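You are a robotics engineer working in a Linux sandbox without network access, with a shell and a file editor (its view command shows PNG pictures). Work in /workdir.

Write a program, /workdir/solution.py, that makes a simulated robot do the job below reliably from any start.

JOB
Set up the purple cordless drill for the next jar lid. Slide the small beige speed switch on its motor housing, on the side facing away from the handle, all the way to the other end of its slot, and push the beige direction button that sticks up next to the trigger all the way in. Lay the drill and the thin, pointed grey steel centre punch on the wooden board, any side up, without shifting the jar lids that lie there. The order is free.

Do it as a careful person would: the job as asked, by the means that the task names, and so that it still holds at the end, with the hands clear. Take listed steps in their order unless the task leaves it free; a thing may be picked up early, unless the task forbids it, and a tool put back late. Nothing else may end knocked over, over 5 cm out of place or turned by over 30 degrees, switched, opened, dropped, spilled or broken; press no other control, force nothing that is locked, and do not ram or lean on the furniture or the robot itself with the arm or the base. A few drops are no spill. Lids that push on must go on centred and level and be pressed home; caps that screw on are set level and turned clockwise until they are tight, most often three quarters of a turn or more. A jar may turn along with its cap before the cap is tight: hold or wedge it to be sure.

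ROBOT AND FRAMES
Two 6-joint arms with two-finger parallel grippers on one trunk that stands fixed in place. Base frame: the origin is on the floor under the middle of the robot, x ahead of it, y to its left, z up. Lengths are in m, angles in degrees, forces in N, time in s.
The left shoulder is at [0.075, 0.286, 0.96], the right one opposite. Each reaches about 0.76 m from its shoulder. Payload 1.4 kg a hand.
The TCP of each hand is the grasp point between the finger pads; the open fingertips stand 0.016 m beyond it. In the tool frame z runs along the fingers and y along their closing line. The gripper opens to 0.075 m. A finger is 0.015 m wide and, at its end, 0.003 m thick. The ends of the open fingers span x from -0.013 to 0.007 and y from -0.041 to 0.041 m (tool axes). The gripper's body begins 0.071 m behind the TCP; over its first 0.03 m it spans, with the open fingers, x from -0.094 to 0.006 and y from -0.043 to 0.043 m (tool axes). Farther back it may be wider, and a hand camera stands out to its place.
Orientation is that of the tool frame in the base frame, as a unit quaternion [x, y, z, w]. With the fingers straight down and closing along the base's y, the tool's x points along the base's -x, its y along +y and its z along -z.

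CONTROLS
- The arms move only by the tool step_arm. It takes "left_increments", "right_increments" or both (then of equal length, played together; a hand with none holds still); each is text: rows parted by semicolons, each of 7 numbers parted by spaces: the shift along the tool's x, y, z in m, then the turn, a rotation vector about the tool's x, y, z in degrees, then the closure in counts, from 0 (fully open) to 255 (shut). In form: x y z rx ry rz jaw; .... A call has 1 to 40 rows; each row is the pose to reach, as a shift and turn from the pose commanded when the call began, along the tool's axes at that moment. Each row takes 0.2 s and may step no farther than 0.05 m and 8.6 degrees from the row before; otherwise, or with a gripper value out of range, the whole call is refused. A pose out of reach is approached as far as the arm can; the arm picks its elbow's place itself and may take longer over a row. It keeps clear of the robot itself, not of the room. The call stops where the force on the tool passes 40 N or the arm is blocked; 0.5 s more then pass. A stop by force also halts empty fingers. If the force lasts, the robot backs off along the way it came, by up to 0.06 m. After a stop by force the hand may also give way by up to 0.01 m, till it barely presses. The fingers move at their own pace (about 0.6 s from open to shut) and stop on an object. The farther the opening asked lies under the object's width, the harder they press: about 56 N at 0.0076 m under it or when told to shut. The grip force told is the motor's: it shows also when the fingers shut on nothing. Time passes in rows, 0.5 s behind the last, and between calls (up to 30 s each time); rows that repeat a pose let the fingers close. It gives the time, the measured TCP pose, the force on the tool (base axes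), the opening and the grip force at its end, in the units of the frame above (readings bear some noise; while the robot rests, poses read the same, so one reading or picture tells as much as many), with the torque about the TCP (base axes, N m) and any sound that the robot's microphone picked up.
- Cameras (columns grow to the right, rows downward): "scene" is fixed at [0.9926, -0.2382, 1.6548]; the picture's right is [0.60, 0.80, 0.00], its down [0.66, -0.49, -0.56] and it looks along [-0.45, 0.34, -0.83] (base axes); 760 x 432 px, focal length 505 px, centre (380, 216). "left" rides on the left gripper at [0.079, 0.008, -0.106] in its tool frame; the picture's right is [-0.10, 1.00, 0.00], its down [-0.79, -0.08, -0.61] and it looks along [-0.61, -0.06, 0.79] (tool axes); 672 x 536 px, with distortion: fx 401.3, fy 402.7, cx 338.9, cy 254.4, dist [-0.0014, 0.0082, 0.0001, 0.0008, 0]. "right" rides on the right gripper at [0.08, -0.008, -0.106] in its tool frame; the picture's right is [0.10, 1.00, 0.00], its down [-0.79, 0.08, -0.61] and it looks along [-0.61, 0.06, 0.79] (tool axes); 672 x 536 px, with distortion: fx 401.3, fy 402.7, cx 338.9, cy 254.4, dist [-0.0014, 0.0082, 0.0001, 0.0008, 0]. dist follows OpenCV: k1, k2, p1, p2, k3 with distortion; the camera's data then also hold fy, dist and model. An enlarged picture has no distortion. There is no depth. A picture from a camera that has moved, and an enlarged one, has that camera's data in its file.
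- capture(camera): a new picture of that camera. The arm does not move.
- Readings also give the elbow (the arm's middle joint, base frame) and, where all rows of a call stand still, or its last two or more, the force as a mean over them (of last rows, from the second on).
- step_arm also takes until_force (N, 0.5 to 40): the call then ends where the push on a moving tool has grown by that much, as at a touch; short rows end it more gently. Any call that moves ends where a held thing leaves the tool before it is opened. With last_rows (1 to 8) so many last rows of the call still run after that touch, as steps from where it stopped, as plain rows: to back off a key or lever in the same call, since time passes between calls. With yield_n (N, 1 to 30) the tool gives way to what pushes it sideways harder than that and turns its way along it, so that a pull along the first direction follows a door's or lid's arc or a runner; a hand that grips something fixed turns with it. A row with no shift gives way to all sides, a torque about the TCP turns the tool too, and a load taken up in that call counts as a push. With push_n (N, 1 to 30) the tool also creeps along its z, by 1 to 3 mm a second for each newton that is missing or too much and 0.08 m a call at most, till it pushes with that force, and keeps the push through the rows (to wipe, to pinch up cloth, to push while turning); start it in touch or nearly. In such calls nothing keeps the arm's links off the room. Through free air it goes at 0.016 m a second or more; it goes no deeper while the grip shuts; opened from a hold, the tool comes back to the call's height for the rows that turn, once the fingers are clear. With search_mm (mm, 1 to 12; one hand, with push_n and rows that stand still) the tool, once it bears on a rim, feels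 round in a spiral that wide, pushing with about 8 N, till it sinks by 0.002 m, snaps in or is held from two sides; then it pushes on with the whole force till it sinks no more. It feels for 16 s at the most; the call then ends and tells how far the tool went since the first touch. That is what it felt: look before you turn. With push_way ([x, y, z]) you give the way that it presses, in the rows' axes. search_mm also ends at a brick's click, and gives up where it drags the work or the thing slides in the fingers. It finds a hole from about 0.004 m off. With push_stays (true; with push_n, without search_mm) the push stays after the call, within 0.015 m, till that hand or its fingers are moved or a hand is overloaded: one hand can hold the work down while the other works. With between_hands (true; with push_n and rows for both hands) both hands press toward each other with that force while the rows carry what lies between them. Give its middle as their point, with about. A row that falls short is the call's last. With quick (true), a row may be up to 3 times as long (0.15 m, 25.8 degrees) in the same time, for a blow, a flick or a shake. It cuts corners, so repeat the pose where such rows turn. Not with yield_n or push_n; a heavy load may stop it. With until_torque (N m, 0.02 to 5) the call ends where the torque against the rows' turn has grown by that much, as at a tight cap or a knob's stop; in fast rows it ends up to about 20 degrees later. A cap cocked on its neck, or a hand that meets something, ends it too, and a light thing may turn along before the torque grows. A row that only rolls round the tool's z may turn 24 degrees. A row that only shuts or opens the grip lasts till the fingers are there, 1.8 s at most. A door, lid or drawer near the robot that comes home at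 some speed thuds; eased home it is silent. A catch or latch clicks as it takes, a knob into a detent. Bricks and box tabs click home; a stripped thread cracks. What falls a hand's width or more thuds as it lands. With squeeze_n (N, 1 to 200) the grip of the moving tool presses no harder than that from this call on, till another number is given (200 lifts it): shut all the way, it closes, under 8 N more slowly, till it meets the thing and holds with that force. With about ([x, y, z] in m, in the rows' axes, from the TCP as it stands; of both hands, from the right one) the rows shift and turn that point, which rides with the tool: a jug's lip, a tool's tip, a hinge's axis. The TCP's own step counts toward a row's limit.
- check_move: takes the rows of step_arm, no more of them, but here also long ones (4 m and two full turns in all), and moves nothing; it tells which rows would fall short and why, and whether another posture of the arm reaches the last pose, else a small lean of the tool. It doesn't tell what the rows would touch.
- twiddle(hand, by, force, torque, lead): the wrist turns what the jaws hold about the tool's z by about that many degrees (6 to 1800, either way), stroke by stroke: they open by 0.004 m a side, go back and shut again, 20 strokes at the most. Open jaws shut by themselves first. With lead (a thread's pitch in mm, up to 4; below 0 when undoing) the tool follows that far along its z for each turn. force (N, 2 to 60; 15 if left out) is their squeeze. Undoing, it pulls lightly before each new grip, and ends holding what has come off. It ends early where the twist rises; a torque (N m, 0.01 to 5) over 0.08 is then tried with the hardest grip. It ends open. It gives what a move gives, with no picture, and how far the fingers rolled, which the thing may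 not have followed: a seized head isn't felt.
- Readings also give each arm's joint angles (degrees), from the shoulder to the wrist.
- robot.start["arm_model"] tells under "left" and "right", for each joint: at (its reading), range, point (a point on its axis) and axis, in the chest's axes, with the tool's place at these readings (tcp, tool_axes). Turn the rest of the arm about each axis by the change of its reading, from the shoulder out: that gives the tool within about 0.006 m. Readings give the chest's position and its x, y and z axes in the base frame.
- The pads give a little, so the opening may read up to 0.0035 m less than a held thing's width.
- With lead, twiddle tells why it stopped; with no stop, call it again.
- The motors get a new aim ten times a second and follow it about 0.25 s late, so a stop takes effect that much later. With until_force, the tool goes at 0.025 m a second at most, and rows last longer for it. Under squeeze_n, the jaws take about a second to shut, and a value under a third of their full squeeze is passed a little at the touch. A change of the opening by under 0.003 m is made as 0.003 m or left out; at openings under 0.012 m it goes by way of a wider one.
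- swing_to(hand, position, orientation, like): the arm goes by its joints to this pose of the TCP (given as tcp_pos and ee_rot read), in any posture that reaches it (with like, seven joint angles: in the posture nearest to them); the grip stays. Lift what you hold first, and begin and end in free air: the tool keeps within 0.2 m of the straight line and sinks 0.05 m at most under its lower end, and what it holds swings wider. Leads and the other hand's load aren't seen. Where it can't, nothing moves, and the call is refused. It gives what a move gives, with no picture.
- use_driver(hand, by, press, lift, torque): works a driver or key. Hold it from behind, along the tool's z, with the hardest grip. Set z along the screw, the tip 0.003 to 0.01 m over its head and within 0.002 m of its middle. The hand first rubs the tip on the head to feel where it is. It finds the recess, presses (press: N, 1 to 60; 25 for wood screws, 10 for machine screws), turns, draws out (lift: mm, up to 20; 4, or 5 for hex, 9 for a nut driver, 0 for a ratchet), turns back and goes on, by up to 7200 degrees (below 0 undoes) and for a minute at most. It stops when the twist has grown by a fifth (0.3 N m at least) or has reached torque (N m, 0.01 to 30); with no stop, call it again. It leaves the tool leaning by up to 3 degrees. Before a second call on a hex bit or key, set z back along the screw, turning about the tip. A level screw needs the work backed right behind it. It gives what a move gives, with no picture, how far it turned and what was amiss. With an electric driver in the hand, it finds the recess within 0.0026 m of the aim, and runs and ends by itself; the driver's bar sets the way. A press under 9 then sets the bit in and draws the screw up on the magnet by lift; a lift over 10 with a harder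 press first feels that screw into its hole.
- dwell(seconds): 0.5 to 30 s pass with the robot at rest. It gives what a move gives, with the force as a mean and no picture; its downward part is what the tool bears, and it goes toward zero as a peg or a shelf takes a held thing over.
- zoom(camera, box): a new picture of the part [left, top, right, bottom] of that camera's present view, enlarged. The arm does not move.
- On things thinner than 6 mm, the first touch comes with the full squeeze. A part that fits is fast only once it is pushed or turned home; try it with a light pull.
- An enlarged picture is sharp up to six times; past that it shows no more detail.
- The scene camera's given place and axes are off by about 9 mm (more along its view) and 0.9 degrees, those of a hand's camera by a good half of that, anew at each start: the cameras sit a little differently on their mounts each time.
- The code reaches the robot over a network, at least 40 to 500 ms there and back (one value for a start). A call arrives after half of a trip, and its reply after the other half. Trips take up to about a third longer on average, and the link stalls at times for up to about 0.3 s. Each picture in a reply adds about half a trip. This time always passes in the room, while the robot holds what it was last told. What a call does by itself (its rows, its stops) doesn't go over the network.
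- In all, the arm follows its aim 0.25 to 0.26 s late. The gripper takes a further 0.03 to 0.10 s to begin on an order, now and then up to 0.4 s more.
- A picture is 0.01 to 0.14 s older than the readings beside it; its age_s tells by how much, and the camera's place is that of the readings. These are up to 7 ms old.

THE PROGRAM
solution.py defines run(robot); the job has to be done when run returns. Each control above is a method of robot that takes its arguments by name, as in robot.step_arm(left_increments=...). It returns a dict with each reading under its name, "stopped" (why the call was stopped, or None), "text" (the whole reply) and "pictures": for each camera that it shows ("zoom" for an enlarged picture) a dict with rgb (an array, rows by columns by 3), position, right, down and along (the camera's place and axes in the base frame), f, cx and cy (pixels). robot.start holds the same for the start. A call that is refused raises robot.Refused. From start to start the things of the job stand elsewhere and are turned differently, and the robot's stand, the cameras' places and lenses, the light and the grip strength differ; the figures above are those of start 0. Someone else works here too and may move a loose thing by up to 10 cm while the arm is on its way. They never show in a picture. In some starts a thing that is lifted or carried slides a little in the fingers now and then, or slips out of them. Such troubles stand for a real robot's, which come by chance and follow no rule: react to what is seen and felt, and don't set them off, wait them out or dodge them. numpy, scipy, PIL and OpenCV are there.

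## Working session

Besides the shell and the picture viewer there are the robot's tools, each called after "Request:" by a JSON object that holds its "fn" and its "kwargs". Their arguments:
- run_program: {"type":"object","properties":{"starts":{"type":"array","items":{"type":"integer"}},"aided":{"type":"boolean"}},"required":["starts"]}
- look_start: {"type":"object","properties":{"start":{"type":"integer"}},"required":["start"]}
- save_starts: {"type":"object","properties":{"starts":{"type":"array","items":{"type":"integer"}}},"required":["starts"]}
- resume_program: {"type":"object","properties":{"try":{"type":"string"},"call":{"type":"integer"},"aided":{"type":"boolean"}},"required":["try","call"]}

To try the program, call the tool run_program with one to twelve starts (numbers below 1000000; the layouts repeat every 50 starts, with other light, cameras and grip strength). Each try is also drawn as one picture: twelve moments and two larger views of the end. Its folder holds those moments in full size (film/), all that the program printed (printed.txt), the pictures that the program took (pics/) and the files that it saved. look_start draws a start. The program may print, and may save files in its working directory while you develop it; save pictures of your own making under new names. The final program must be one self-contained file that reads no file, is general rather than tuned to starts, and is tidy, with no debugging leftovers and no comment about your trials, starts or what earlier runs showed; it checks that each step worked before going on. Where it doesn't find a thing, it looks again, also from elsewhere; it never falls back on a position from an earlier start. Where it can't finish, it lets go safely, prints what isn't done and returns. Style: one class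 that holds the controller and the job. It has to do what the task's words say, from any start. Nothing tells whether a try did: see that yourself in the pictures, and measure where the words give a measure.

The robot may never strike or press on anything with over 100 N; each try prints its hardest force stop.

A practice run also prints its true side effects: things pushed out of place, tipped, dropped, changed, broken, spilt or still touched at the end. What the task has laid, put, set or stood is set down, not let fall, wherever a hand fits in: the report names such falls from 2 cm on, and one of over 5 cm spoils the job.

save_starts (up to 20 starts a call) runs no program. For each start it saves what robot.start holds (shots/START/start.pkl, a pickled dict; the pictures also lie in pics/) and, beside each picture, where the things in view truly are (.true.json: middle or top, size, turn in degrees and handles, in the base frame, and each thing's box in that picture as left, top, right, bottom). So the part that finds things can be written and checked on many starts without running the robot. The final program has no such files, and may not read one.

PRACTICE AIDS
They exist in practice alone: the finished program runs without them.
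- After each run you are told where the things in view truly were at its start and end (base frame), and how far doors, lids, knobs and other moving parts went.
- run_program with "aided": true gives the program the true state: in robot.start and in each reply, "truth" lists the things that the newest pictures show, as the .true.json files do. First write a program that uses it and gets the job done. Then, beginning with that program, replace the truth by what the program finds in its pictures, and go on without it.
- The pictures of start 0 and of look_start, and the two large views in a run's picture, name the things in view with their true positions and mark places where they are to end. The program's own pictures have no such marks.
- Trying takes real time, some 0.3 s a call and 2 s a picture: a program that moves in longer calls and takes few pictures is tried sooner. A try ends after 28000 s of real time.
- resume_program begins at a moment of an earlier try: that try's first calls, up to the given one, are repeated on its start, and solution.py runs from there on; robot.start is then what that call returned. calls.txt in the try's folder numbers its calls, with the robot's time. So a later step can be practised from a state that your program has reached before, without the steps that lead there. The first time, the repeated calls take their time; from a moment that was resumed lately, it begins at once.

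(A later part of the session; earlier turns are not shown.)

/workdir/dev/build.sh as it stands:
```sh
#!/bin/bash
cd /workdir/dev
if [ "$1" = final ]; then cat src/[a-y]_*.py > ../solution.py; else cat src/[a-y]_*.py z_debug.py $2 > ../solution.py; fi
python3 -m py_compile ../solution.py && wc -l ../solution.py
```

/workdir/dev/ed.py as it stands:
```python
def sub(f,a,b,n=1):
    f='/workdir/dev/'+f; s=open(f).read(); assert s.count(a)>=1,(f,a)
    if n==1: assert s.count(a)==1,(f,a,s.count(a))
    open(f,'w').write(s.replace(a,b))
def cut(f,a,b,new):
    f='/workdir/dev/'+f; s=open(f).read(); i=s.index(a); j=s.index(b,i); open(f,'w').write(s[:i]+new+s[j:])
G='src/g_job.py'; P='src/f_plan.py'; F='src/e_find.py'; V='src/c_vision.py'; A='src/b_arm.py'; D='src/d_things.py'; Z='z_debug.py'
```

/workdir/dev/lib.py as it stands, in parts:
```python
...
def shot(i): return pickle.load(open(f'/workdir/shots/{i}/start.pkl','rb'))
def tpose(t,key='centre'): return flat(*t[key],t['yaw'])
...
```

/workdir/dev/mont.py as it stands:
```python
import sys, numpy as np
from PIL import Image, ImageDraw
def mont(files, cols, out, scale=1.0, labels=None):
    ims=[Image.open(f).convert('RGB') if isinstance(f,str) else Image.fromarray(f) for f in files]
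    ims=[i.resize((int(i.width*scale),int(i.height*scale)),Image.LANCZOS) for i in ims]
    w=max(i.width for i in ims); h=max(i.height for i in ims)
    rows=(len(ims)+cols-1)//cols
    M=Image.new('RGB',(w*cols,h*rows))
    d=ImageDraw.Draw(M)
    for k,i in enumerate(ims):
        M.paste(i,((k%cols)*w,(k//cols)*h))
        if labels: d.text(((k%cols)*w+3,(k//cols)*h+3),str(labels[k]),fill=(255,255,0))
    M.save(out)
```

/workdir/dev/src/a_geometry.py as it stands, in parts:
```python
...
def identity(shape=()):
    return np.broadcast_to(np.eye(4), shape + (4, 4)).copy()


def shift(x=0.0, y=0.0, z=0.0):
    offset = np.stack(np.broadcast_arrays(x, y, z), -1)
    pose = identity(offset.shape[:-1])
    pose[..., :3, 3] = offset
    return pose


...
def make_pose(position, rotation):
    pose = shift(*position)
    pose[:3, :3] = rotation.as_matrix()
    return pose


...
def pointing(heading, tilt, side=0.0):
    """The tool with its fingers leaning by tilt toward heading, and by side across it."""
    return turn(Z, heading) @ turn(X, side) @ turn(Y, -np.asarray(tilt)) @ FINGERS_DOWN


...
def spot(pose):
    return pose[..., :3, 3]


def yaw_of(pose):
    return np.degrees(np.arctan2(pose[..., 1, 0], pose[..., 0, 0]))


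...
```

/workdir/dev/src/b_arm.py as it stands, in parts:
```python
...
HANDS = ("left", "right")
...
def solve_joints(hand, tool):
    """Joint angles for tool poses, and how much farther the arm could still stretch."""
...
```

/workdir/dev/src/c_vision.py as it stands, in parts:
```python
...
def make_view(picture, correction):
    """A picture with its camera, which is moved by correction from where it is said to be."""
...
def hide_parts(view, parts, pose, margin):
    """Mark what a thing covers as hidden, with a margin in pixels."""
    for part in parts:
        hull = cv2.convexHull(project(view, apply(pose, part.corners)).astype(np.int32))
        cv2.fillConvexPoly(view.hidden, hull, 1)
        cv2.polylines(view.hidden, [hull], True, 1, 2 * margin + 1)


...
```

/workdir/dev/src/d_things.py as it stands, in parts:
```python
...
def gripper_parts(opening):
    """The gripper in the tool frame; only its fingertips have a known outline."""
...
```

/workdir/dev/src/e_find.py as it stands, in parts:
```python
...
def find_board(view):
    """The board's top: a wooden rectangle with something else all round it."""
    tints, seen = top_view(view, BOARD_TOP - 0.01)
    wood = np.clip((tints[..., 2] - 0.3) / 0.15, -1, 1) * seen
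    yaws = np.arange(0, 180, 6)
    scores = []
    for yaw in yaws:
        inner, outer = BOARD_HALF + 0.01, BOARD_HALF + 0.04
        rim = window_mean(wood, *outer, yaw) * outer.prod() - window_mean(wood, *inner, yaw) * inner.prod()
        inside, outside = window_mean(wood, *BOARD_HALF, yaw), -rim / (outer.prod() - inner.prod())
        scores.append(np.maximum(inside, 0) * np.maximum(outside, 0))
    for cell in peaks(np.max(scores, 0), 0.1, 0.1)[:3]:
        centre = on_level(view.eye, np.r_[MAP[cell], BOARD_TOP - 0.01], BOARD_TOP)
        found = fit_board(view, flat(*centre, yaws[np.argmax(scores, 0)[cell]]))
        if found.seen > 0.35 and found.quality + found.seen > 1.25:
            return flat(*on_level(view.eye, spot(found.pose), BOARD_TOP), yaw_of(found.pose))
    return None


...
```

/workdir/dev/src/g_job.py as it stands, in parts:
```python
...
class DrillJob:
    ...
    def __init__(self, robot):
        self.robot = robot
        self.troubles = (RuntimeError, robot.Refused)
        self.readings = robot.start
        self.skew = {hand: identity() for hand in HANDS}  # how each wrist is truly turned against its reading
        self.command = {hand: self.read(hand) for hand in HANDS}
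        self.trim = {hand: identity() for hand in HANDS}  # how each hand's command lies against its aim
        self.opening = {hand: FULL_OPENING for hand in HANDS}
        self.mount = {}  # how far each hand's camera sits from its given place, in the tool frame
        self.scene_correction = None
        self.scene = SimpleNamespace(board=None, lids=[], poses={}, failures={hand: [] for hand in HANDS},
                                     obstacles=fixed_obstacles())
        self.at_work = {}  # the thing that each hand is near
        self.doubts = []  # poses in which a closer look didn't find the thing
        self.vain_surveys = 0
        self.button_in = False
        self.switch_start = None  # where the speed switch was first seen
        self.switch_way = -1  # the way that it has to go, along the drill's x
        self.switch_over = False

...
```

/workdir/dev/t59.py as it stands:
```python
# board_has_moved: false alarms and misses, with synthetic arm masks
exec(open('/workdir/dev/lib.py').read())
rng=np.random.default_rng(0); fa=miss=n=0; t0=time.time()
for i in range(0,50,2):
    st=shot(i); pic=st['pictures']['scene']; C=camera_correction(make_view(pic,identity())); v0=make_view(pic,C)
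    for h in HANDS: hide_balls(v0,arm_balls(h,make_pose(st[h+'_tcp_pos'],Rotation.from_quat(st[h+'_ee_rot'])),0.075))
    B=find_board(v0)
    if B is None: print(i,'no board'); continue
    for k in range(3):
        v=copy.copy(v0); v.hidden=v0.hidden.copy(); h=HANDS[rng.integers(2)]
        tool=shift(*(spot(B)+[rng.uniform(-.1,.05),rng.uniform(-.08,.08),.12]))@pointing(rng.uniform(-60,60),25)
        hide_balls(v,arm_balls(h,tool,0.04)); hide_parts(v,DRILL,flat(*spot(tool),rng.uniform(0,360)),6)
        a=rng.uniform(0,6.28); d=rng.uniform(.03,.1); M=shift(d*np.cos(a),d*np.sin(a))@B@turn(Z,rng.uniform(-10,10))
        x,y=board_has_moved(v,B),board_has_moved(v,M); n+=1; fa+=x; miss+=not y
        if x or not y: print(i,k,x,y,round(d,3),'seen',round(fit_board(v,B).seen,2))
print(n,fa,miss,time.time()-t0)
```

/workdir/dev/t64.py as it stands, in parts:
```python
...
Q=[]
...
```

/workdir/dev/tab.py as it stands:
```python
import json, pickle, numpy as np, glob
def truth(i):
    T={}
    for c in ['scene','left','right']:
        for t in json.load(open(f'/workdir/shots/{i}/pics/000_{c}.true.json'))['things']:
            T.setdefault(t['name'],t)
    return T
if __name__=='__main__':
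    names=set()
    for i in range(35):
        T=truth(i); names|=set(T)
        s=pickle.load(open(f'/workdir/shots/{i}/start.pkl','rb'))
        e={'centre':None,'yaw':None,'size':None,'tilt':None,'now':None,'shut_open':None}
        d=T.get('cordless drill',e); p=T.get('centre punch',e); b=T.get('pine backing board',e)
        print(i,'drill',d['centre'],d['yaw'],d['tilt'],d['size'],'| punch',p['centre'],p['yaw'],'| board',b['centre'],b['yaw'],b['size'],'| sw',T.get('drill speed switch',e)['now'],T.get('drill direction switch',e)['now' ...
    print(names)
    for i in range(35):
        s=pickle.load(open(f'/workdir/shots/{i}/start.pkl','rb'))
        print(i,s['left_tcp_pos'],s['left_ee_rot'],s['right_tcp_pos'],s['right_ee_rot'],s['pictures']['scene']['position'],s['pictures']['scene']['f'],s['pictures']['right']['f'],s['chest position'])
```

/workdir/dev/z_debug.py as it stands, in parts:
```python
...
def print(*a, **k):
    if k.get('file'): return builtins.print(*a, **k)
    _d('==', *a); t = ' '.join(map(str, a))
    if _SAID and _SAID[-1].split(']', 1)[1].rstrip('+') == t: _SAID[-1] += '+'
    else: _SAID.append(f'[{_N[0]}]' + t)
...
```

```bash
cd /workdir/dev; sed -n 17,24p ../runs/031_start11504/calls.txt | cut -c1-400; cat > /tmp/a.py <<'E'
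import sys; sys.path.insert(0,'/workdir/dev')
from lib import *
for h in (-90,-96,-100):
  for p in ((.541,-.014,.816),(.530,-.01,.815)):
    print(h,p,solve_joints('left',shift(*p)@pointing(h,30)))
print(solve_joints('left',shift(.378,-.196,.798)@pointing(-106,40)))
E
python3 /tmp/a.py; sed -n 113,122p ../runs/031_start759573/calls.txt | cut -c1-300; grep -n "== slide" -A22 ../runs/031_start759573/detail.txt | head -30 | cut -c1-160
```

```text
17 37.8 s capture
18 39.7 s step_arm
19 40.6 s step_arm
20 41.5 s step_arm
21 42.3 s step_arm
22 44.1 s step_arm
23 45.0 s swing_to
24 45.8 s swing_to
-90 (0.541, -0.014, 0.816) (array([-29.204,  77.495,   4.439,  68.573,  25.877,  57.16 ]), np.float64(-0.003210180788921102))
-90 (0.53, -0.01, 0.815) (array([-29.403,  69.398,  20.768,  60.248,  25.823,  56.947]), np.float64(0.008450247048071069))
-96 (0.541, -0.014, 0.816) (array([-28.989,  77.549,   4.439,  71.545,  27.406,  63.901]), np.float64(-0.01128246918537934))
-96 (0.53, -0.01, 0.815) (array([-29.182,  77.414,   4.47 ,  71.551,  27.363,  63.689]), np.float64(0.0003924821835796788))
-100 (0.541, -0.014, 0.816) (array([-28.873,  77.598,   4.439,  73.624,  28.237,  68.459]), np.float64(-0.016925572039411474))
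-100 (0.53, -0.01, 0.815) (array([-29.063,  77.481,   4.439,  73.642,  28.202,  68.247]), np.float64(-0.005242683011758453))
(array([-51.526,  66.859,  33.103,  40.286,  31.543,  47.014]), np.float64(0.02137738719410337))
113 206.4 s step_arm
114 207.2 s step_arm
115 208.2 s step_arm
116 209.0 s step_arm
117 209.0 s capture
118 210.6 s step_arm
119 211.8 s step_arm
120 212.8 s step_arm
121 213.9 s step_arm
122 215.7 s step_arm
150:== slide
151-  travel
152-  # 99 r at [ 271 -369  874] err [ 0 -3  0] [0 0 1] F [-1.3, 2.8, -0.2] w 0.0746 0.1   
153-  # 100 r at [ 273 -366  874] err [1 0 1] [0 0 0] F [1.4, -2.5, 0.6] w 0.0746 0.1   
154-  # 101 capture right D=([319, -283, 793], -16.0, 90) P=([685, 133, 798], 164.0, 30) B=([684, 53, 776], 179.0, 0) sw=0.0 bt=-0.004 tr=-0.0
155-  fit drill q 0.62 seen 0.82 moved [ 5 19 -3] [-0.5 -0.8  2.8] at [ 320 -273  790]
156-  # 102 r at [ 294 -320  827] err [2 0 1] [ 0 -1  0] F [-0.1, -1.9, 2.3] w 0.0746 0.1   
157-  # 103 capture right D=([319, -283, 793], -16.0, 90) P=([685, 133, 798], 164.0, 30) B=([684, 53, 776], 179.0, 0) sw=0.0 bt=-0.004 tr=-0.0 L2=([526, -7, 796
158-  fit drill q 0.56 seen 0.69 moved [ 3 -3 -1] [-0.2  0.   0.1] at [ 321 -276  790]
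159-  # 104 r at [ 305 -298  789] err [-1  2  0] [0 0 0] F [-0.3, -1.0, 2.2] w 0.0746 0.0   
160-  # 106 r at [ 304 -300  788] err [41  8 22] [ 5 -8 -4] F [0.0, 1.1, 20.3] w 0.0405 55.3   
161-  travel
162-  # 107 l at [ 390 -139  872] err [-2  1  4] [0 0 0] F [-5.7, 4.5, -0.2] w 0.075 0.0   
163-  # 109 l at [ 393 -141  869] err [ 2 -1  1] [0 0 0] F [6.6, -6.4, 2.0] w 0.0 42.5   
164-  # 110 capture left D=([319, -283, 793], -16.0, 90) P=([685, 133, 798], 164.0, 30) B=([684, 53, 776], 179.0, 0) sw=0.0 tr=-0.0 L1=([620, 95, 796], -120.0, 
165-  fit drill q 0.65 seen 0.81 moved [4 4 5] [-1.3  0.  -0.1] at [ 319 -289  798]
166-  # 111 l at [ 387 -166  828] err [1 2 1] [0 0 1] F [-6.9, 8.8, -0.7] w 0.0 41.6   
167-  # 112 capture left D=([319, -283, 793], -16.0, 90) P=([685, 133, 798], 164.0, 30) B=([684, 53, 776], 179.0, 0) sw=0.0 tr=-0.0 L1=([620, 95, 796], -120.0, 
168-  fit drill q 0.63 seen 0.79 moved [-2 -2 -2] [ 2.1 -0.5 -0.3] at [ 317 -289  793]
169-  switch -0.75
170-  # 113 l at [ 382 -192  810] err [ 2 -4  0] [ 0 -1  0] F [-9.5, 11.8, 0.4] w 0.0 42.6   
171-  # 114 l at [ 380 -188  803] err [ 0  1 -7] [0 1 0] F [1.2, -1.1, -0.3] w 0.0 42.2   
172-  # 115 l at [ 378 -185  801] err [-1  3 -9] [ 0  1 -1] F [-3.5, 3.4, -0.6] w 0.0 41.5   
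--
242:== slide
243-  travel
244-  # 164 r at [ 442 -342  876] err [-1 -2  3] [1 1 0] F [1.2, -1.3, 0.2] w 0.075 0.1   
245-  # 165 r at [ 441 -339  871] err [-2  1 -2] [-1  0  0] F [-5.0, 2.2, -1.3] w 0.075 0.1   
246-  # 166 capture right D=([463, -246, 793], 3.0, 90) P=([685, 133, 798], 164.0, 30) B=([684, 53, 776], 179.0, 0) sw=0.0 tr=-0.0 L2=([526, -7, 796], -106.0, 1
247-  fit drill q 0.57 seen 0.85 moved [ 2 20 -2] [ 0.2 -0.9  2.6] at [ 462 -236  791]
```

```bash
cd /workdir/dev; (python3 t59.py > /tmp/t59.txt 2>&1 &) ; cat > t69.py <<'E'
# find_board in saved hand views of 555308 and of start shots
from lib import *
import lib
from t64 import Q
n=0
for i in list(range(0,50)):
    s=shot(i); T=truth(i); B=tpose(T['pine backing board'])
    for h in HANDS:
        v=make_view(s['pictures'][h],identity()); tool=make_pose(s[h+'_tcp_pos'],Rotation.from_quat(s[h+'_ee_rot'])); hide_parts(v,gripper_parts(0.075),tool,30)
        Q.clear(); b=lib.find_board(v)
        if b is not None: print(i,h,(1000*spot(b-B)[:2]).round(),round((yaw_of(b)-yaw_of(B)+90)%180-90),np.round(max(Q[-3:],key=lambda q:q[1])[1:],2))
E
OMP_NUM_THREADS=1 python3 t69.py; sleep 20; cat /tmp/t59.txt
```

```text
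1 left [7. 5.] 0 [0.95 0.6 ]
6 left [-24.   0.] 7 [0.83 0.49]
10 left [ -6. -35.] -1 [0.73 0.53]
11 left [ 16. -18.] -1 [0.86 0.58]
16 left [-24.  18.] 1 [0.88 0.51]
24 left [  2. -13.] 1 [0.89 0.55]
27 left [-447. -428.] -4 [0.95 0.35]
36 left [-11.   6.] 1 [0.84 0.42]
42 left [21. -6.] 0 [0.9  0.49]
46 left [-12.  -2.] -1 [0.91 0.58]
48 left [-3.  7.] -3 [0.88 0.44]
75 0 0 47.749691009521484
```

```bash
cd /workdir/dev; python3 - <<'E'
from ed import *
sub(F,'if found.seen > 0.35 and found.quality + found.seen > 1.25:','if found.seen > 0.45 and found.quality + found.seen > 1.25:')
sub(G,'self.troubles = (RuntimeError, robot.Refused)','self.troubles = (RuntimeError, ValueError, robot.Refused)')
E
./build.sh; python3 - <<'E'
import random
random.seed(9)
print([50*random.randrange(100,19000)+l for l in (7,21,25,34,42,43,44,45,47,48)])
E
```

```text
1883 ../solution.py
[763557, 616621, 442675, 231984, 309992, 15543, 559344, 828795, 764797, 137448]
```

Request:
{"fn": "run_program", "kwargs": {"starts": [763557,616621,442675,231984,309992,15543,559344,828795,764797,137448,555308,11504], "aided": true}}

```text
start 763557: the program ran to its end; ended at 393 s after 195 calls; force stops 0; side effects: none; picture: runs/037_start763557/film.png
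truly, at the start (base frame, m): drill speed switch middle [0.598, -0.214, 0.793], slid to 0.0 (shut 0.0, open 0.009); drill direction switch middle [0.647, -0.176, 0.797], slid to 0.004 (shut -0.004, open 0.004); cordless drill middle [0.672, -0.16, 0.793], turned 135.0 degrees; backing board top [0.62, 0.179, 0.793], turned 34.0 degrees; centre punch middle [0.402, 0.014, 0.765], turned 158.0 degrees; pine backing board middle [0.661, 0.208, 0.776], turned 34.0 degrees; drill chuck middle [0.56, -0.134, 0.793], turned to -0.0 degrees (shut 0.0, open 360.0); drill trigger middle [0.648, -0.151, 0.793], slid to -0.0 (shut 0.0, open 0.007)
truly, at the end (base frame, m): cordless drill middle [0.577, 0.138, 0.826], turned -130.0 degrees; backing board top [0.62, 0.179, 0.793], turned 35.0 degrees; centre punch middle [0.644, 0.268, 0.798], turned -171.0 degrees; pine backing board middle [0.661, 0.208, 0.776], turned 35.0 degrees
truly, parts that move: drill speed switch slides from 0 (shut) to 9 (open) mm: 0 at the start, 0 to 9 on the way, 9 at the end; drill direction switch slides from -4 (shut) to 4 (open) mm: 4 at the start, -4 to 4 on the way, -4 at the end; drill chuck turns from 0 (shut) to 360 (open) degrees: -0 at the start, -0.1 to -0 on the way, -0.1 at the end; drill trigger slides from 0 (shut) to 7 (open) mm: -0 at the start, -0 to -0 on the way, -0 at the end; clippers handle turns from 0 (shut) to 20 (open) degrees: 20 at the start, 20 to 20 on the way, 20 at the end; binder cover turns from 0 (shut) to 100 (open) degrees: -0 at the start, -0 to -0 on the way, -0 at the end
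[9]punch l0 c8 [47]drill r180 c7 [74]drill r-102 c9 [98]press [125]slide [169]drill l78 c6 [195]The job is done. cpu 87

start 616621: the program ran to its end; ended at 288 s after 165 calls; force stops 0; side effects: none; picture: runs/037_start616621/film.png
truly, at the start (base frame, m): drill speed switch middle [0.527, -0.214, 0.793], slid to 0.0 (shut 0.0, open 0.009); drill direction switch middle [0.576, -0.176, 0.797], slid to 0.004 (shut -0.004, open 0.004); cordless drill middle [0.601, -0.16, 0.793], turned 135.0 degrees; backing board top [0.556, 0.19, 0.793], turned 125.0 degrees; centre punch middle [0.318, 0.082, 0.765], turned 137.0 degrees; pine backing board middle [0.526, 0.23, 0.776], turned 125.0 degrees; drill chuck middle [0.489, -0.134, 0.793], turned to -0.0 degrees (shut 0.0, open 360.0); drill trigger middle [0.577, -0.151, 0.793], slid to -0.0 (shut 0.0, open 0.007); screw band middle [0.386, 0.324, 0.801], turned -160.0 degrees; pilot-holed jar lid middle [0.386, 0.324, 0.796], turned -160.0 degrees; chalk marker middle [0.283, 0.398, 0.768], turned -41.0 degrees; screw band middle [0.523, 0.307, 0.801], turned -174.0 degrees; drilled jar lid middle [0.523, 0.307, 0.796], turned -174.0 degrees; battery pack middle [0.674, -0.096, 0.793], turned 135.0 degrees
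truly, at the end (base frame, m): cordless drill middle [0.607, 0.161, 0.826], turned -65.0 degrees; backing board top [0.556, 0.19, 0.793], turned 125.0 degrees; centre punch middle [0.468, 0.24, 0.798], turned 180.0 degrees; pine backing board middle [0.526, 0.23, 0.776], turned 125.0 degrees; screw band middle [0.386, 0.324, 0.801], turned -160.0 degrees; pilot-holed jar lid middle [0.386, 0.324, 0.796], turned -160.0 degrees
truly, parts that move: drill speed switch slides from 0 (shut) to 9 (open) mm: 0 at the start, 0 to 9 on the way, 9 at the end; drill direction switch slides from -4 (shut) to 4 (open) mm: 4 at the start, -4 to 4 on the way, -4 at the end; drill chuck turns from 0 (shut) to 360 (open) degrees: -0 at the start, -0.1 to -0 on the way, -0.1 at the end; drill trigger slides from 0 (shut) to 7 (open) mm: -0 at the start, -0 to -0 on the way, -0 at the end; clippers handle turns from 0 (shut) to 20 (open) degrees: 20 at the start, 20 to 20 on the way, 20 at the end; binder cover turns from 0 (shut) to 100 (open) degrees: -0 at the start, -0 to -0 on the way, -0 at the end
[9]punch l0 c7 [44]drill r-102 c8 [70]press [96]slide [141]drill l78 c6 [165]The job is done. cpu 45

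start 442675: the program ran to its end; ended at 354 s after 181 calls; force stops 0; side effects: none; picture: runs/037_start442675/film.png
truly, at the start (base frame, m): drill speed switch middle [0.527, -0.213, 0.793], slid to 0.0 (shut 0.0, open 0.009); drill direction switch middle [0.576, -0.176, 0.797], slid to 0.004 (shut -0.004, open 0.004); cordless drill middle [0.601, -0.16, 0.793], turned 135.0 degrees; backing board top [0.537, 0.264, 0.793], turned -162.0 degrees; centre punch middle [0.233, 0.035, 0.765], turned 98.0 degrees; pine backing board middle [0.489, 0.248, 0.776], turned -162.0 degrees; screw band middle [0.359, 0.14, 0.801], turned -87.0 degrees; pilot-holed jar lid middle [0.359, 0.14, 0.796], turned -87.0 degrees; wood shaving middle [0.374, 0.273, 0.794], turned 118.0 degrees; screw band middle [0.415, 0.267, 0.801], turned -101.0 degrees; drilled jar lid middle [0.415, 0.267, 0.796], turned -101.0 degrees; drill chuck middle [0.489, -0.134, 0.793], turned to -0.0 degrees (shut 0.0, open 360.0); chalk marker middle [0.283, 0.398, 0.768], turned -41.0 degrees; drill trigger middle [0.577, -0.151, 0.793], slid to -0.0 (shut 0.0, open 0.007); tall chalkboard sticker middle [0.198, 0.425, 0.761], turned -49.0 degrees; marker cap middle [0.316, 0.437, 0.768], turned -41.0 degrees
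truly, at the end (base frame, m): drill speed switch middle [0.648, 0.313, 0.826], slid to 0.009 (shut 0.0, open 0.009); cordless drill middle [0.593, 0.241, 0.826], turned -35.0 degrees; centre punch middle [0.491, 0.265, 0.798], turned -100.0 degrees; pine backing board middle [0.489, 0.248, 0.776], turned -162.0 degrees; oval chalkboard sticker middle [0.186, 0.492, 0.761], turned -49.0 degrees; oval chalkboard sticker middle [0.15, 0.461, 0.761], turned -49.0 degrees; sticker card middle [0.226, 0.488, 0.76], turned -49.0 degrees; binder cover middle [0.07, 0.679, 0.792], turned to -0.0 degrees (shut 0.0, open 100.0); long chalkboard sticker middle [0.241, 0.5, 0.761], turned -49.0 degrees; square chalkboard sticker middle [0.253, 0.551, 0.761], turned -49.0 degrees; tall chalkboard sticker middle [0.198, 0.425, 0.761], turned -49.0 degrees; punched card page middle [0.074, 0.676, 0.764], turned -39.0 degrees; oval chalkboard sticker middle [0.292, 0.506, 0.761], turned -49.0 degrees; ring binder middle [0.07, 0.679, 0.774], turned -39.0 degrees; chalk marker middle [0.283, 0.398, 0.768], turned -41.0 degrees; marker cap middle [0.316, 0.437, 0.768], turned -41.0 degrees
truly, parts that move: drill speed switch slides from 0 (shut) to 9 (open) mm: 0 at the start, 0 to 9 on the way, 9 at the end; drill direction switch slides from -4 (shut) to 4 (open) mm: 4 at the start, -4 to 4 on the way, -4 at the end; drill chuck turns from 0 (shut) to 360 (open) degrees: -0 at the start, -0.2 to -0 on the way, -0.2 at the end; drill trigger slides from 0 (shut) to 7 (open) mm: -0 at the start, -0 to -0 on the way, -0 at the end; binder cover turns from 0 (shut) to 100 (open) degrees: -0 at the start, -0 to -0 on the way, -0 at the end; clippers handle turns from 0 (shut) to 20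 (open) degrees: 20 at the start, 20 to 20 on the way, 20 at the end
[12]punch l0 c10 [48]drill r-102 c8 [76]press [100]slide [144]drill l78 c7 [181]The job is done. cpu 43

start 231984: the program ran to its end; ended at 369 s after 199 calls; force stops 0; side effects: none; picture: runs/037_start231984/film.png
truly, at the start (base frame, m): drill speed switch middle [0.633, -0.249, 0.793], slid to 0.0 (shut 0.0, open 0.009); cordless drill middle [0.707, -0.195, 0.793], turned 135.0 degrees; backing board top [0.573, 0.19, 0.793], turned 65.0 degrees; centre punch middle [0.479, -0.062, 0.765], turned 109.0 degrees; pine backing board middle [0.593, 0.236, 0.776], turned 65.0 degrees; drill chuck middle [0.595, -0.169, 0.793], turned to -0.0 degrees (shut 0.0, open 360.0); chalk marker middle [0.389, 0.363, 0.768], turned -41.0 degrees; marker cap middle [0.422, 0.401, 0.768], turned -41.0 degrees
truly, at the end (base frame, m): cordless drill middle [0.57, 0.123, 0.826], turned -131.0 degrees; backing board top [0.573, 0.19, 0.793], turned 66.0 degrees; centre punch middle [0.595, 0.244, 0.798], turned 127.0 degrees; pine backing board middle [0.593, 0.236, 0.776], turned 66.0 degrees; chalk marker middle [0.389, 0.363, 0.768], turned -41.0 degrees; marker cap middle [0.422, 0.401, 0.768], turned -41.0 degrees
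truly, parts that move: drill speed switch slides from 0 (shut) to 9 (open) mm: 0 at the start, 0 to 9 on the way, 9 at the end; drill chuck turns from 0 (shut) to 360 (open) degrees: -0 at the start, -0.1 to -0 on the way, -0.1 at the end; drill trigger slides from 0 (shut) to 7 (open) mm: -0 at the start, -0 to -0 on the way, -0 at the end; drill direction switch slides from -4 (shut) to 4 (open) mm: 4 at the start, -4 to 4 on the way, -4 at the end; clippers handle turns from 0 (shut) to 20 (open) degrees: 20 at the start, 20 to 20 on the way, 20 at the end; binder cover turns from 0 (shut) to 100 (open) degrees: -0 at the start, -0 to -0 on the way, -0 at the end
[9]punch l0 c9 [50]drill r180 c7 [76]drill r-102 c9 [103]press [126]slide [172]drill l78 c6 [199]The job is done. cpu 54

start 309992: the program ran to its end; ended at 398 s after 176 calls; force stops 0; side effects: none; picture: runs/037_start309992/film.png
truly, at the start (base frame, m): drill speed switch middle [0.563, -0.249, 0.793], slid to 0.0 (shut 0.0, open 0.009); drill direction switch middle [0.611, -0.212, 0.797], slid to 0.004 (shut -0.004, open 0.004); cordless drill middle [0.637, -0.195, 0.793], turned 135.0 degrees; backing board top [0.558, 0.224, 0.793], turned 58.0 degrees; centre punch middle [0.269, 0.089, 0.765], turned -130.0 degrees; pine backing board middle [0.584, 0.267, 0.776], turned 58.0 degrees; chalk marker middle [0.318, 0.363, 0.768], turned -41.0 degrees; drill chuck middle [0.525, -0.169, 0.793], turned to -0.0 degrees (shut 0.0, open 360.0); tall chalkboard sticker middle [0.234, 0.39, 0.761], turned -49.0 degrees; marker cap middle [0.352, 0.401, 0.768], turned -41.0 degrees; oval chalkboard sticker middle [0.186, 0.426, 0.761], turned -49.0 degrees
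truly, at the end (base frame, m): drill speed switch middle [0.608, 0.125, 0.826], slid to 0.009 (shut 0.0, open 0.009); drill direction switch middle [0.574, 0.176, 0.822], slid to -0.004 (shut -0.004, open 0.004); cordless drill middle [0.564, 0.204, 0.826], turned -147.0 degrees; centre punch middle [0.47, 0.191, 0.798], turned 120.0 degrees; pine backing board middle [0.584, 0.267, 0.776], turned 58.0 degrees; binder cover middle [0.105, 0.644, 0.792], turned to -0.0 degrees (shut 0.0, open 100.0); oval chalkboard sticker middle [0.222, 0.457, 0.761], turned -49.0 degrees; oval chalkboard sticker middle [0.186, 0.426, 0.761], turned -49.0 degrees; punched card page middle [0.11, 0.641, 0.764], turned -39.0 degrees; sticker card middle [0.262, 0.453, 0.76], turned -49.0 degrees; long chalkboard sticker middle [0.276, 0.464, 0.761], turned -49.0 degrees; square chalkboard sticker middle [0.289, 0.516, 0.761], turned -49.0 degrees; ring binder middle [0.106, 0.643, 0.774], turned -39.0 degrees; tall chalkboard sticker middle [0.234, 0.39, 0.761], turned -49.0 degrees; oval chalkboard sticker middle [0.327, 0.47, 0.761], turned -49.0 degrees; chalk marker middle [0.318, 0.363, 0.768], turned -41.0 degrees
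truly, parts that move: drill speed switch slides from 0 (shut) to 9 (open) mm: 0 at the start, 0 to 9 on the way, 9 at the end; drill direction switch slides from -4 (shut) to 4 (open) mm: 4 at the start, -4 to 4 on the way, -4 at the end; drill chuck turns from 0 (shut) to 360 (open) degrees: -0 at the start, -0 to -0 on the way, -0 at the end; binder cover turns from 0 (shut) to 100 (open) degrees: -0 at the start, -0 to -0 on the way, -0 at the end; drill trigger slides from 0 (shut) to 7 (open) mm: -0 at the start, -0 to -0 on the way, -0 at the end; clippers handle turns from 0 (shut) to 20 (open) degrees: 20 at the start, 20 to 20 on the way, 20 at the end; binder spine turns from 0 (shut) to 88 (open) degrees: -0 at the start, -0 to -0 on the way, -0 at the end
[10]punch l0 c7 [51]drill r-102 c10 [78]press [103]slide [147]drill l78 c6 [176]The job is done. cpu 42

start 15543: the program ran to its end; ended at 350 s after 203 calls; force stops 0; side effects: none; picture: runs/037_start15543/film.png
truly, at the start (base frame, m): drill speed switch middle [0.563, -0.249, 0.793], slid to 0.0 (shut 0.0, open 0.009); drill direction switch middle [0.612, -0.211, 0.797], slid to 0.004 (shut -0.004, open 0.004); cordless drill middle [0.637, -0.195, 0.793], turned 135.0 degrees; backing board top [0.576, 0.189, 0.793], turned 76.0 degrees; centre punch middle [0.238, 0.155, 0.765], turned -22.0 degrees; pine backing board middle [0.588, 0.238, 0.776], turned 76.0 degrees; chalk marker middle [0.318, 0.363, 0.768], turned -41.0 degrees; tall chalkboard sticker middle [0.234, 0.39, 0.761], turned -49.0 degrees; marker cap middle [0.351, 0.401, 0.768], turned -41.0 degrees; drill chuck middle [0.525, -0.169, 0.793], turned to -0.0 degrees (shut 0.0, open 360.0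); oval chalkboard sticker middle [0.186, 0.426, 0.761], turned -49.0 degrees; sticker card middle [0.261, 0.453, 0.76], turned -49.0 degrees; oval chalkboard sticker middle [0.222, 0.457, 0.761], turned -49.0 degrees; long chalkboard sticker middle [0.276, 0.464, 0.761], turned -49.0 degrees
truly, at the end (base frame, m): drill speed switch middle [0.578, 0.217, 0.829], slid to 0.009 (shut 0.0, open 0.009); cordless drill middle [0.509, 0.158, 0.827], turned -46.0 degrees; centre punch middle [0.56, 0.281, 0.798], turned 115.0 degrees; pine backing board middle [0.588, 0.238, 0.776], turned 76.0 degrees; oval chalkboard sticker middle [0.222, 0.457, 0.761], turned -49.0 degrees; oval chalkboard sticker middle [0.186, 0.426, 0.761], turned -49.0 degrees; binder cover middle [0.105, 0.644, 0.792], turned to -0.0 degrees (shut 0.0, open 100.0); sticker card middle [0.261, 0.453, 0.76], turned -49.0 degrees; long chalkboard sticker middle [0.276, 0.464, 0.761], turned -49.0 degrees; square chalkboard sticker middle [0.289, 0.516, 0.761], turned -49.0 degrees; tall chalkboard sticker middle [0.234, 0.39, 0.761], turned -49.0 degrees; punched card page middle [0.109, 0.641, 0.764], turned -39.0 degrees; punched card page middle [0.109, 0.641, 0.763], turned -39.0 degrees; punched card page middle [0.109, 0.641, 0.763], turned -39.0 degrees; ring binder middle [0.106, 0.644, 0.774], turned -39.0 degrees; oval chalkboard sticker middle [0.327, 0.47, 0.761], turned -49.0 degrees
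truly, parts that move: drill speed switch slides from 0 (shut) to 9 (open) mm: 0 at the start, 0 to 9 on the way, 9 at the end; drill direction switch slides from -4 (shut) to 4 (open) mm: 4 at the start, -4 to 4 on the way, -4 at the end; drill chuck turns from 0 (shut) to 360 (open) degrees: -0 at the start, -0.1 to -0 on the way, -0.1 at the end; binder cover turns from 0 (shut) to 100 (open) degrees: -0 at the start, -0 to -0 on the way, -0 at the end; drill trigger slides from 0 (shut) to 7 (open) mm: -0 at the start, -0 to -0 on the way, -0 at the end; clippers handle turns from 0 (shut) to 20 (open) degrees: 20 at the start, 20 to 20 on the way, 20 at the end
[9]punch l180 c10 [50]drill r-102 c10 [80]press [109]slide [165]drill r78 c8 [203]The job is done. cpu 62

start 559344: the program ran to its end; ended at 355 s after 187 calls; force stops 0; side effects: none; picture: runs/037_start559344/film.png
truly, at the start (base frame, m): drill speed switch middle [0.598, -0.284, 0.793], slid to 0.0 (shut 0.0, open 0.009); drill direction switch middle [0.647, -0.247, 0.797], slid to 0.004 (shut -0.004, open 0.004); cordless drill middle [0.672, -0.231, 0.793], turned 135.0 degrees; backing board top [0.721, 0.249, 0.793], turned -112.0 degrees; centre punch middle [0.379, 0.049, 0.765], turned -90.0 degrees; pine backing board middle [0.703, 0.202, 0.776], turned -112.0 degrees; chalk marker middle [0.354, 0.327, 0.768], turned -41.0 degrees; tall chalkboard sticker middle [0.269, 0.354, 0.761], turned -49.0 degrees; marker cap middle [0.387, 0.366, 0.768], turned -41.0 degrees; oval chalkboard sticker middle [0.221, 0.39, 0.761], turned -49.0 degrees; sticker card middle [0.297, 0.417, 0.76], turned -49.0 degrees; oval chalkboard sticker middle [0.257, 0.422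, 0.761], turned -49.0 degrees; long chalkboard sticker middle [0.312, 0.429, 0.761], turned -49.0 degrees; screw band middle [0.64, 0.157, 0.801], turned -51.0 degrees; drilled jar lid middle [0.64, 0.157, 0.796], turned -51.0 degrees; oval chalkboard sticker middle [0.362, 0.435, 0.761], turned -49.0 degrees
truly, at the end (base frame, m): drill direction switch middle [0.744, 0.356, 0.822], slid to -0.004 (shut -0.004, open 0.004); cordless drill middle [0.715, 0.349, 0.826], turned -65.0 degrees; backing board top [0.721, 0.249, 0.793], turned -112.0 degrees; centre punch middle [0.658, 0.231, 0.798], turned 14.0 degrees; pine backing board middle [0.703, 0.202, 0.776], turned -112.0 degrees; binder cover middle [0.141, 0.609, 0.792], turned to -0.0 degrees (shut 0.0, open 100.0); punched card page middle [0.145, 0.605, 0.764], turned -39.0 degrees; ring binder middle [0.141, 0.608, 0.774], turned -39.0 degrees; oval chalkboard sticker middle [0.257, 0.422, 0.761], turned -49.0 degrees; oval chalkboard sticker middle [0.221, 0.39, 0.761], turned -49.0 degrees; square chalkboard sticker middle [0.324, 0.48, 0.761], turned -49.0 degrees; sticker card middle [0.297, 0.417, 0.76], turned -49.0 degrees; long chalkboard sticker middle [0.312, 0.429, 0.761], turned -49.0 degrees; tall chalkboard sticker middle [0.269, 0.354, 0.761], turned -49.0 degrees; oval chalkboard sticker middle [0.362, 0.435, 0.761], turned -49.0 degrees; chalk marker middle [0.414, 0.57, 0.768], turned -122.0 degrees
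truly, parts that move: drill speed switch slides from 0 (shut) to 9 (open) mm: 0 at the start, 0 to 9 on the way, 9 at the end; drill direction switch slides from -4 (shut) to 4 (open) mm: 4 at the start, -4 to 4 on the way, -4 at the end; binder cover turns from 0 (shut) to 100 (open) degrees: -0 at the start, -0 to -0 on the way, -0 at the end; drill chuck turns from 0 (shut) to 360 (open) degrees: -0 at the start, -0.2 to -0 on the way, -0.2 at the end; drill trigger slides from 0 (shut) to 7 (open) mm: -0 at the start, -0 to -0 on the way, -0 at the end
[9]punch l180 c12 [42]drill r180 c6 [69]drill r-102 c7 [95]press [122]slide [163]drill l78 c11 [187]The job is done. cpu 59

start 828795: the program ran to its end; ended at 301 s after 168 calls; force stops 0; side effects: none; picture: runs/037_start828795/film.png
truly, at the start (base frame, m): cordless drill middle [0.672, -0.231, 0.793], turned 135.0 degrees; backing board top [0.604, 0.162, 0.793], turned 67.0 degrees; centre punch middle [0.336, 0.102, 0.765], turned 156.0 degrees; pine backing board middle [0.623, 0.208, 0.776], turned 67.0 degrees; chalk marker middle [0.354, 0.327, 0.768], turned -41.0 degrees; tall chalkboard sticker middle [0.269, 0.354, 0.761], turned -49.0 degrees; marker cap middle [0.387, 0.366, 0.768], turned -41.0 degrees; oval chalkboard sticker middle [0.221, 0.39, 0.761], turned -49.0 degrees; sticker card middle [0.297, 0.417, 0.76], turned -49.0 degrees; drill chuck middle [0.56, -0.205, 0.793], turned to -0.0 degrees (shut 0.0, open 360.0); oval chalkboard sticker middle [0.257, 0.422, 0.761], turned -49.0 degrees; long chalkboard sticker middle [0.312, 0.429, 0.761], turned -49.0 degrees
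truly, at the end (base frame, m): drill speed switch middle [0.688, 0.062, 0.826], slid to 0.009 (shut 0.0, open 0.009); drill direction switch middle [0.631, 0.082, 0.822], slid to -0.004 (shut -0.004, open 0.004); cordless drill middle [0.605, 0.097, 0.826], turned -110.0 degrees; backing board top [0.604, 0.162, 0.793], turned 67.0 degrees; centre punch middle [0.578, 0.231, 0.798], turned 139.0 degrees; pine backing board middle [0.623, 0.208, 0.776], turned 67.0 degrees; binder cover middle [0.141, 0.609, 0.792], turned to -0.0 degrees (shut 0.0, open 100.0); punched card page middle [0.145, 0.605, 0.764], turned -39.0 degrees; ring binder middle [0.141, 0.608, 0.774], turned -39.0 degrees; oval chalkboard sticker middle [0.257, 0.422, 0.761], turned -49.0 degrees; oval chalkboard sticker middle [0.221, 0.39, 0.761], turned -49.0 degrees; sticker card middle [0.297, 0.417, 0.76], turned -49.0 degrees; square chalkboard sticker middle [0.324, 0.48, 0.761], turned -49.0 degrees; long chalkboard sticker middle [0.312, 0.429, 0.761], turned -49.0 degrees; tall chalkboard sticker middle [0.269, 0.354, 0.761], turned -49.0 degrees; oval chalkboard sticker middle [0.362, 0.435, 0.761], turned -49.0 degrees
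truly, parts that move: drill chuck turns from 0 (shut) to 360 (open) degrees: -0 at the start, -0.1 to -0 on the way, -0.1 at the end; binder cover turns from 0 (shut) to 100 (open) degrees: -0 at the start, -0 to -0 on the way, -0 at the end; drill speed switch slides from 0 (shut) to 9 (open) mm: 0 at the start, 0 to 9 on the way, 9 at the end; drill direction switch slides from -4 (shut) to 4 (open) mm: 4 at the start, -4 to 4 on the way, -4 at the end; drill trigger slides from 0 (shut) to 7 (open) mm: -0 at the start, -0 to -0 on the way, -0 at the end; clippers handle turns from 0 (shut) to 20 (open) degrees: 20 at the start, 20 to 20 on the way, 20 at the end
[9]punch l0 c8 [44]drill r-102 c14 [74]press [98]slide [143]drill l78 c6 [168]The job is done. cpu 45

start 764797: the program ran to its end; ended at 417 s after 221 calls; force stops 0; side effects: none; picture: runs/037_start764797/film.png
truly, at the start (base frame, m): drill speed switch middle [0.598, -0.284, 0.793], slid to 0.0 (shut 0.0, open 0.009); drill direction switch middle [0.647, -0.247, 0.797], slid to 0.004 (shut -0.004, open 0.004); cordless drill middle [0.672, -0.231, 0.793], turned 135.0 degrees; backing board top [0.665, 0.177, 0.793], turned 161.0 degrees; centre punch middle [0.413, -0.002, 0.765], turned -29.0 degrees; pine backing board middle [0.618, 0.192, 0.776], turned 161.0 degrees; screw band middle [0.449, 0.185, 0.801], turned -124.0 degrees; pilot-holed jar lid middle [0.449, 0.185, 0.796], turned -124.0 degrees; chalk marker middle [0.354, 0.327, 0.768], turned -41.0 degrees; tall chalkboard sticker middle [0.269, 0.354, 0.761], turned -49.0 degrees; marker cap middle [0.387, 0.366, 0.768], turned -41.0 degrees; screw band middle [0.569, 0.252, 0.801], turned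 -138.0 degrees; oval chalkboard sticker middle [0.221, 0.39, 0.761], turned -49.0 degrees; drilled jar lid middle [0.569, 0.252, 0.796], turned -138.0 degrees; sticker card middle [0.297, 0.417, 0.76], turned -49.0 degrees; oval chalkboard sticker middle [0.257, 0.422, 0.761], turned -49.0 degrees
truly, at the end (base frame, m): drill speed switch middle [0.728, 0.186, 0.826], slid to 0.009 (shut 0.0, open 0.009); drill direction switch middle [0.671, 0.166, 0.822], slid to -0.004 (shut -0.004, open 0.004); cordless drill middle [0.641, 0.162, 0.826], turned -71.0 degrees; backing board top [0.665, 0.177, 0.793], turned 161.0 degrees; centre punch middle [0.651, 0.105, 0.798], turned -11.0 degrees; pine backing board middle [0.618, 0.192, 0.776], turned 161.0 degrees; binder cover middle [0.141, 0.609, 0.792], turned to -0.0 degrees (shut 0.0, open 100.0); punched card page middle [0.145, 0.605, 0.764], turned -39.0 degrees; ring binder middle [0.141, 0.608, 0.774], turned -39.0 degrees; oval chalkboard sticker middle [0.257, 0.422, 0.761], turned -49.0 degrees; oval chalkboard sticker middle [0.221, 0.39, 0.761], turned -49.0 degrees; square chalkboard sticker middle [0.324, 0.48, 0.761], turned -49.0 degrees; sticker card middle [0.297, 0.417, 0.76], turned -49.0 degrees; long chalkboard sticker middle [0.312, 0.429, 0.761], turned -49.0 degrees; tall chalkboard sticker middle [0.269, 0.354, 0.761], turned -49.0 degrees; oval chalkboard sticker middle [0.362, 0.435, 0.761], turned -49.0 degrees
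truly, parts that move: drill speed switch slides from 0 (shut) to 9 (open) mm: 0 at the start, 0 to 9 on the way, 9 at the end; drill direction switch slides from -4 (shut) to 4 (open) mm: 4 at the start, -4 to 4 on the way, -4 at the end; binder cover turns from 0 (shut) to 100 (open) degrees: -0 at the start, -0 to -0 on the way, -0 at the end; binder spine turns from 0 (shut) to 88 (open) degrees: -0 at the start, -0 to -0 on the way, -0 at the end; drill chuck turns from 0 (shut) to 360 (open) degrees: -0 at the start, -0 to -0 on the way, -0 at the end; drill trigger slides from 0 (shut) to 7 (open) mm: -0 at the start, -0 to -0 on the way, -0 at the end; clippers handle turns from 0 (shut) to 20 (open) degrees: 20 at the start, 20 to 20 on the way, 20 at the end
[11]punch l180 c12 [55]drill r180 c6 [93]drill r-102 c8 [122]press [148]slide [195]drill l78 c7 [221]The job is done. cpu 83

start 137448: the program ran to its end; ended at 309 s after 186 calls; force stops 0; side effects: none; picture: runs/037_start137448/film.png
truly, at the start (base frame, m): drill speed switch middle [0.563, -0.178, 0.793], slid to 0.0 (shut 0.0, open 0.009); drill direction switch middle [0.611, -0.141, 0.797], slid to 0.004 (shut -0.004, open 0.004); cordless drill middle [0.637, -0.124, 0.793], turned 135.0 degrees; backing board top [0.553, 0.229, 0.793], turned 135.0 degrees; centre punch middle [0.321, 0.018, 0.765], turned 28.0 degrees; pine backing board middle [0.517, 0.264, 0.776], turned 135.0 degrees; screw band middle [0.362, 0.331, 0.801], turned -150.0 degrees; pilot-holed jar lid middle [0.362, 0.331, 0.796], turned -150.0 degrees; drill chuck middle [0.525, -0.098, 0.793], turned to -0.0 degrees (shut 0.0, open 360.0); screw band middle [0.5, 0.339, 0.801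], turned -164.0 degrees; drilled jar lid middle [0.5, 0.339, 0.796], turned -164.0 degrees; chalk marker middle [0.318, 0.434, 0.768], turned -41.0 degrees; tall chalkboard sticker middle [0.234, 0.46, 0.761], turned -49.0 degrees
truly, at the end (base frame, m): cordless drill middle [0.599, 0.195, 0.826], turned -47.0 degrees; centre punch middle [0.47, 0.255, 0.798], turned 15.0 degrees; pine backing board middle [0.517, 0.264, 0.776], turned 135.0 degrees; oval chalkboard sticker middle [0.186, 0.496, 0.761], turned -49.0 degrees; oval chalkboard sticker middle [0.222, 0.528, 0.761], turned -49.0 degrees; tall chalkboard sticker middle [0.234, 0.46, 0.761], turned -49.0 degrees; sticker card middle [0.262, 0.523, 0.76], turned -49.0 degrees; binder cover middle [0.105, 0.715, 0.792], turned to -0.0 degrees (shut 0.0, open 100.0); long chalkboard sticker middle [0.276, 0.535, 0.761], turned -49.0 degrees; square chalkboard sticker middle [0.289, 0.587, 0.761], turned -49.0 degrees; punched card page middle [0.11, 0.711, 0.764], turned -39.0 degrees; ring binder middle [0.106, 0.714, 0.774], turned -39.0 degrees; oval chalkboard sticker middle [0.327, 0.541, 0.761], turned -49.0 degrees; chalk marker middle [0.318, 0.434, 0.768], turned -41.0 degrees; marker cap middle [0.352, 0.472, 0.768], turned -41.0 degrees; binder spine middle [0.037, 0.77, 0.776], turned to -0.0 degrees (shut 0.0, open 88.0)
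truly, parts that move: drill speed switch slides from 0 (shut) to 9 (open) mm: 0 at the start, 0 to 9 on the way, 9 at the end; drill direction switch slides from -4 (shut) to 4 (open) mm: 4 at the start, -4 to 4 on the way, -4 at the end; drill chuck turns from 0 (shut) to 360 (open) degrees: -0 at the start, -0.1 to -0 on the way, -0.1 at the end; binder cover turns from 0 (shut) to 100 (open) degrees: -0 at the start, -0 to -0 on the way, -0 at the end; drill trigger slides from 0 (shut) to 7 (open) mm: -0 at the start, -0 to -0 on the way, -0 at the end; clippers handle turns from 0 (shut) to 20 (open) degrees: 20 at the start, 20 to 20 on the way, 20 at the end; binder spine turns from 0 (shut) to 88 (open) degrees: -0 at the start, -0 to -0 on the way, -0 at the end
[10]punch l180 c7 [48]drill r-102 c10 [79]press [108]slide [148]drill l78 c5 [186]The job is done. cpu 47

start 555308: the program ran to its end; ended at 507 s after 245 calls; force stops 0; side effects: none; picture: runs/037_start555308/film.png
truly, at the start (base frame, m): cordless drill middle [0.707, -0.195, 0.793], turned 135.0 degrees; backing board top [0.56, 0.204, 0.793], turned -33.0 degrees; centre punch middle [0.446, -0.052, 0.765], turned 58.0 degrees; pine backing board middle [0.602, 0.177, 0.776], turned -33.0 degrees; chalk marker middle [0.389, 0.363, 0.768], turned -41.0 degrees; screw band middle [0.635, 0.107, 0.801], turned 28.0 degrees; drilled jar lid middle [0.635, 0.107, 0.796], turned 28.0 degrees; drill chuck middle [0.595, -0.169, 0.793], turned to -0.0 degrees (shut 0.0, open 360.0)
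truly, at the end (base frame, m): drill speed switch middle [0.57, 0.341, 0.826], slid to 0.009 (shut 0.0, open 0.009); drill direction switch middle [0.544, 0.286, 0.822], slid to -0.004 (shut -0.004, open 0.004); cordless drill middle [0.526, 0.262, 0.826], turned -26.0 degrees; backing board top [0.56, 0.204, 0.793], turned -33.0 degrees; centre punch middle [0.438, 0.232, 0.798], turned 70.0 degrees; pine backing board middle [0.602, 0.177, 0.776], turned -33.0 degrees
truly, parts that move: drill chuck turns from 0 (shut) to 360 (open) degrees: -0 at the start, -0.1 to -0 on the way, -0.1 at the end; drill speed switch slides from 0 (shut) to 9 (open) mm: 0 at the start, 0 to 9 on the way, 9 at the end; binder cover turns from 0 (shut) to 100 (open) degrees: -0 at the start, -0 to -0 on the way, -0 at the end; drill trigger slides from 0 (shut) to 7 (open) mm: -0 at the start, -0 to -0 on the way, -0 at the end; drill direction switch slides from -4 (shut) to 4 (open) mm: 4 at the start, -4 to 4 on the way, -4 at the end; clippers handle turns from 0 (shut) to 20 (open) degrees: 20 at the start, 20 to 20 on the way, 20 at the end; binder spine turns from 0 (shut) to 88 (open) degrees: -0 at the start, -0 to -0 on the way, -0 at the end
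[24]punch l180 c9 [74]drill r180 c10 [104]drill r-102 c10 [131]press [135]Trouble: the drill isn't where it was seen. [144]press [171]slide [219]drill l78 c9 [245]The job is done. cpu 72

start 11504: the program ran to its end; ended at 481 s after 240 calls; force stops 0; side effects: none; picture: runs/037_start11504/film.png
truly, at the start (base frame, m): drill speed switch middle [0.634, -0.249, 0.793], slid to 0.0 (shut 0.0, open 0.009); drill direction switch middle [0.682, -0.211, 0.797], slid to 0.004 (shut -0.004, open 0.004); cordless drill middle [0.707, -0.195, 0.793], turned 135.0 degrees; backing board top [0.609, 0.208, 0.793], turned 40.0 degrees; centre punch middle [0.53, -0.034, 0.765], turned 90.0 degrees; pine backing board middle [0.647, 0.241, 0.776], turned 40.0 degrees; chalk marker middle [0.389, 0.363, 0.768], turned -41.0 degrees; tall chalkboard sticker middle [0.304, 0.39, 0.761], turned -49.0 degrees; marker cap middle [0.422, 0.401, 0.768], turned -41.0 degrees; oval chalkboard sticker middle [0.256, 0.426, 0.761], turned -49.0 degrees; sticker card middle [0.332, 0.453, 0.76], turned -49.0 degrees; oval chalkboard sticker middle [0.292, 0.457, 0.761], turned -49.0 degrees; long chalkboard sticker middle [0.347, 0.465, 0.761], turned -49.0 degrees; oval chalkboard sticker middle [0.398, 0.47, 0.761], turned -49.0 degrees; drill chuck middle [0.595, -0.169, 0.793], turned to -0.0 degrees (shut 0.0, open 360.0)
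truly, at the end (base frame, m): drill speed switch middle [0.645, 0.113, 0.826], slid to 0.009 (shut 0.0, open 0.009); cordless drill middle [0.575, 0.17, 0.826], turned -126.0 degrees; centre punch middle [0.603, 0.271, 0.798], turned 135.0 degrees; pine backing board middle [0.647, 0.241, 0.776], turned 40.0 degrees; binder cover middle [0.176, 0.644, 0.792], turned to -0.0 degrees (shut 0.0, open 100.0); punched card page middle [0.18, 0.641, 0.764], turned -39.0 degrees; ring binder middle [0.177, 0.644, 0.774], turned -39.0 degrees; oval chalkboard sticker middle [0.256, 0.426, 0.761], turned -49.0 degrees; oval chalkboard sticker middle [0.292, 0.457, 0.761], turned -49.0 degrees; sticker card middle [0.332, 0.453, 0.76], turned -49.0 degrees; long chalkboard sticker middle [0.347, 0.465, 0.761], turned -49.0 degrees; tall chalkboard sticker middle [0.304, 0.39, 0.761], turned -49.0 degrees; square chalkboard sticker middle [0.36, 0.516, 0.761], turned -49.0 degrees; oval chalkboard sticker middle [0.398, 0.47, 0.761], turned -49.0 degrees; chalk marker middle [0.389, 0.363, 0.768], turned -41.0 degrees; chalk marker middle [0.449, 0.605, 0.768], turned -122.0 degrees
truly, parts that move: drill speed switch slides from 0 (shut) to 9 (open) mm: 0 at the start, 0 to 9 on the way, 9 at the end; drill direction switch slides from -4 (shut) to 4 (open) mm: 4 at the start, -4 to 4 on the way, -4 at the end; drill chuck turns from 0 (shut) to 360 (open) degrees: -0 at the start, -2.6 to -0 on the way, -2.6 at the end; binder cover turns from 0 (shut) to 100 (open) degrees: -0 at the start, -0 to -0 on the way, -0 at the end; drill trigger slides from 0 (shut) to 7 (open) mm: -0 at the start, -0 to -0 on the way, -0 at the end; binder rings turns from 0 (shut) to 35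 (open) degrees: -0 at the start, -0 to -0 on the way, -0 at the end; binder spine turns from 0 (shut) to 88 (open) degrees: -0 at the start, -0 to -0 on the way, -0 at the end
[10]punch l0 c10 [20]Trouble: the left hand stays 12 mm off its aim. [29]punch l0 c11 [39]Trouble: the left hand stays 10 mm off its aim. [48]punch l0 c12 [85]drill r180 c7 [114]drill r-102 c8 [137]press [162]slide [205]drill l78 c5 [240]The job is done. cpu 120
```

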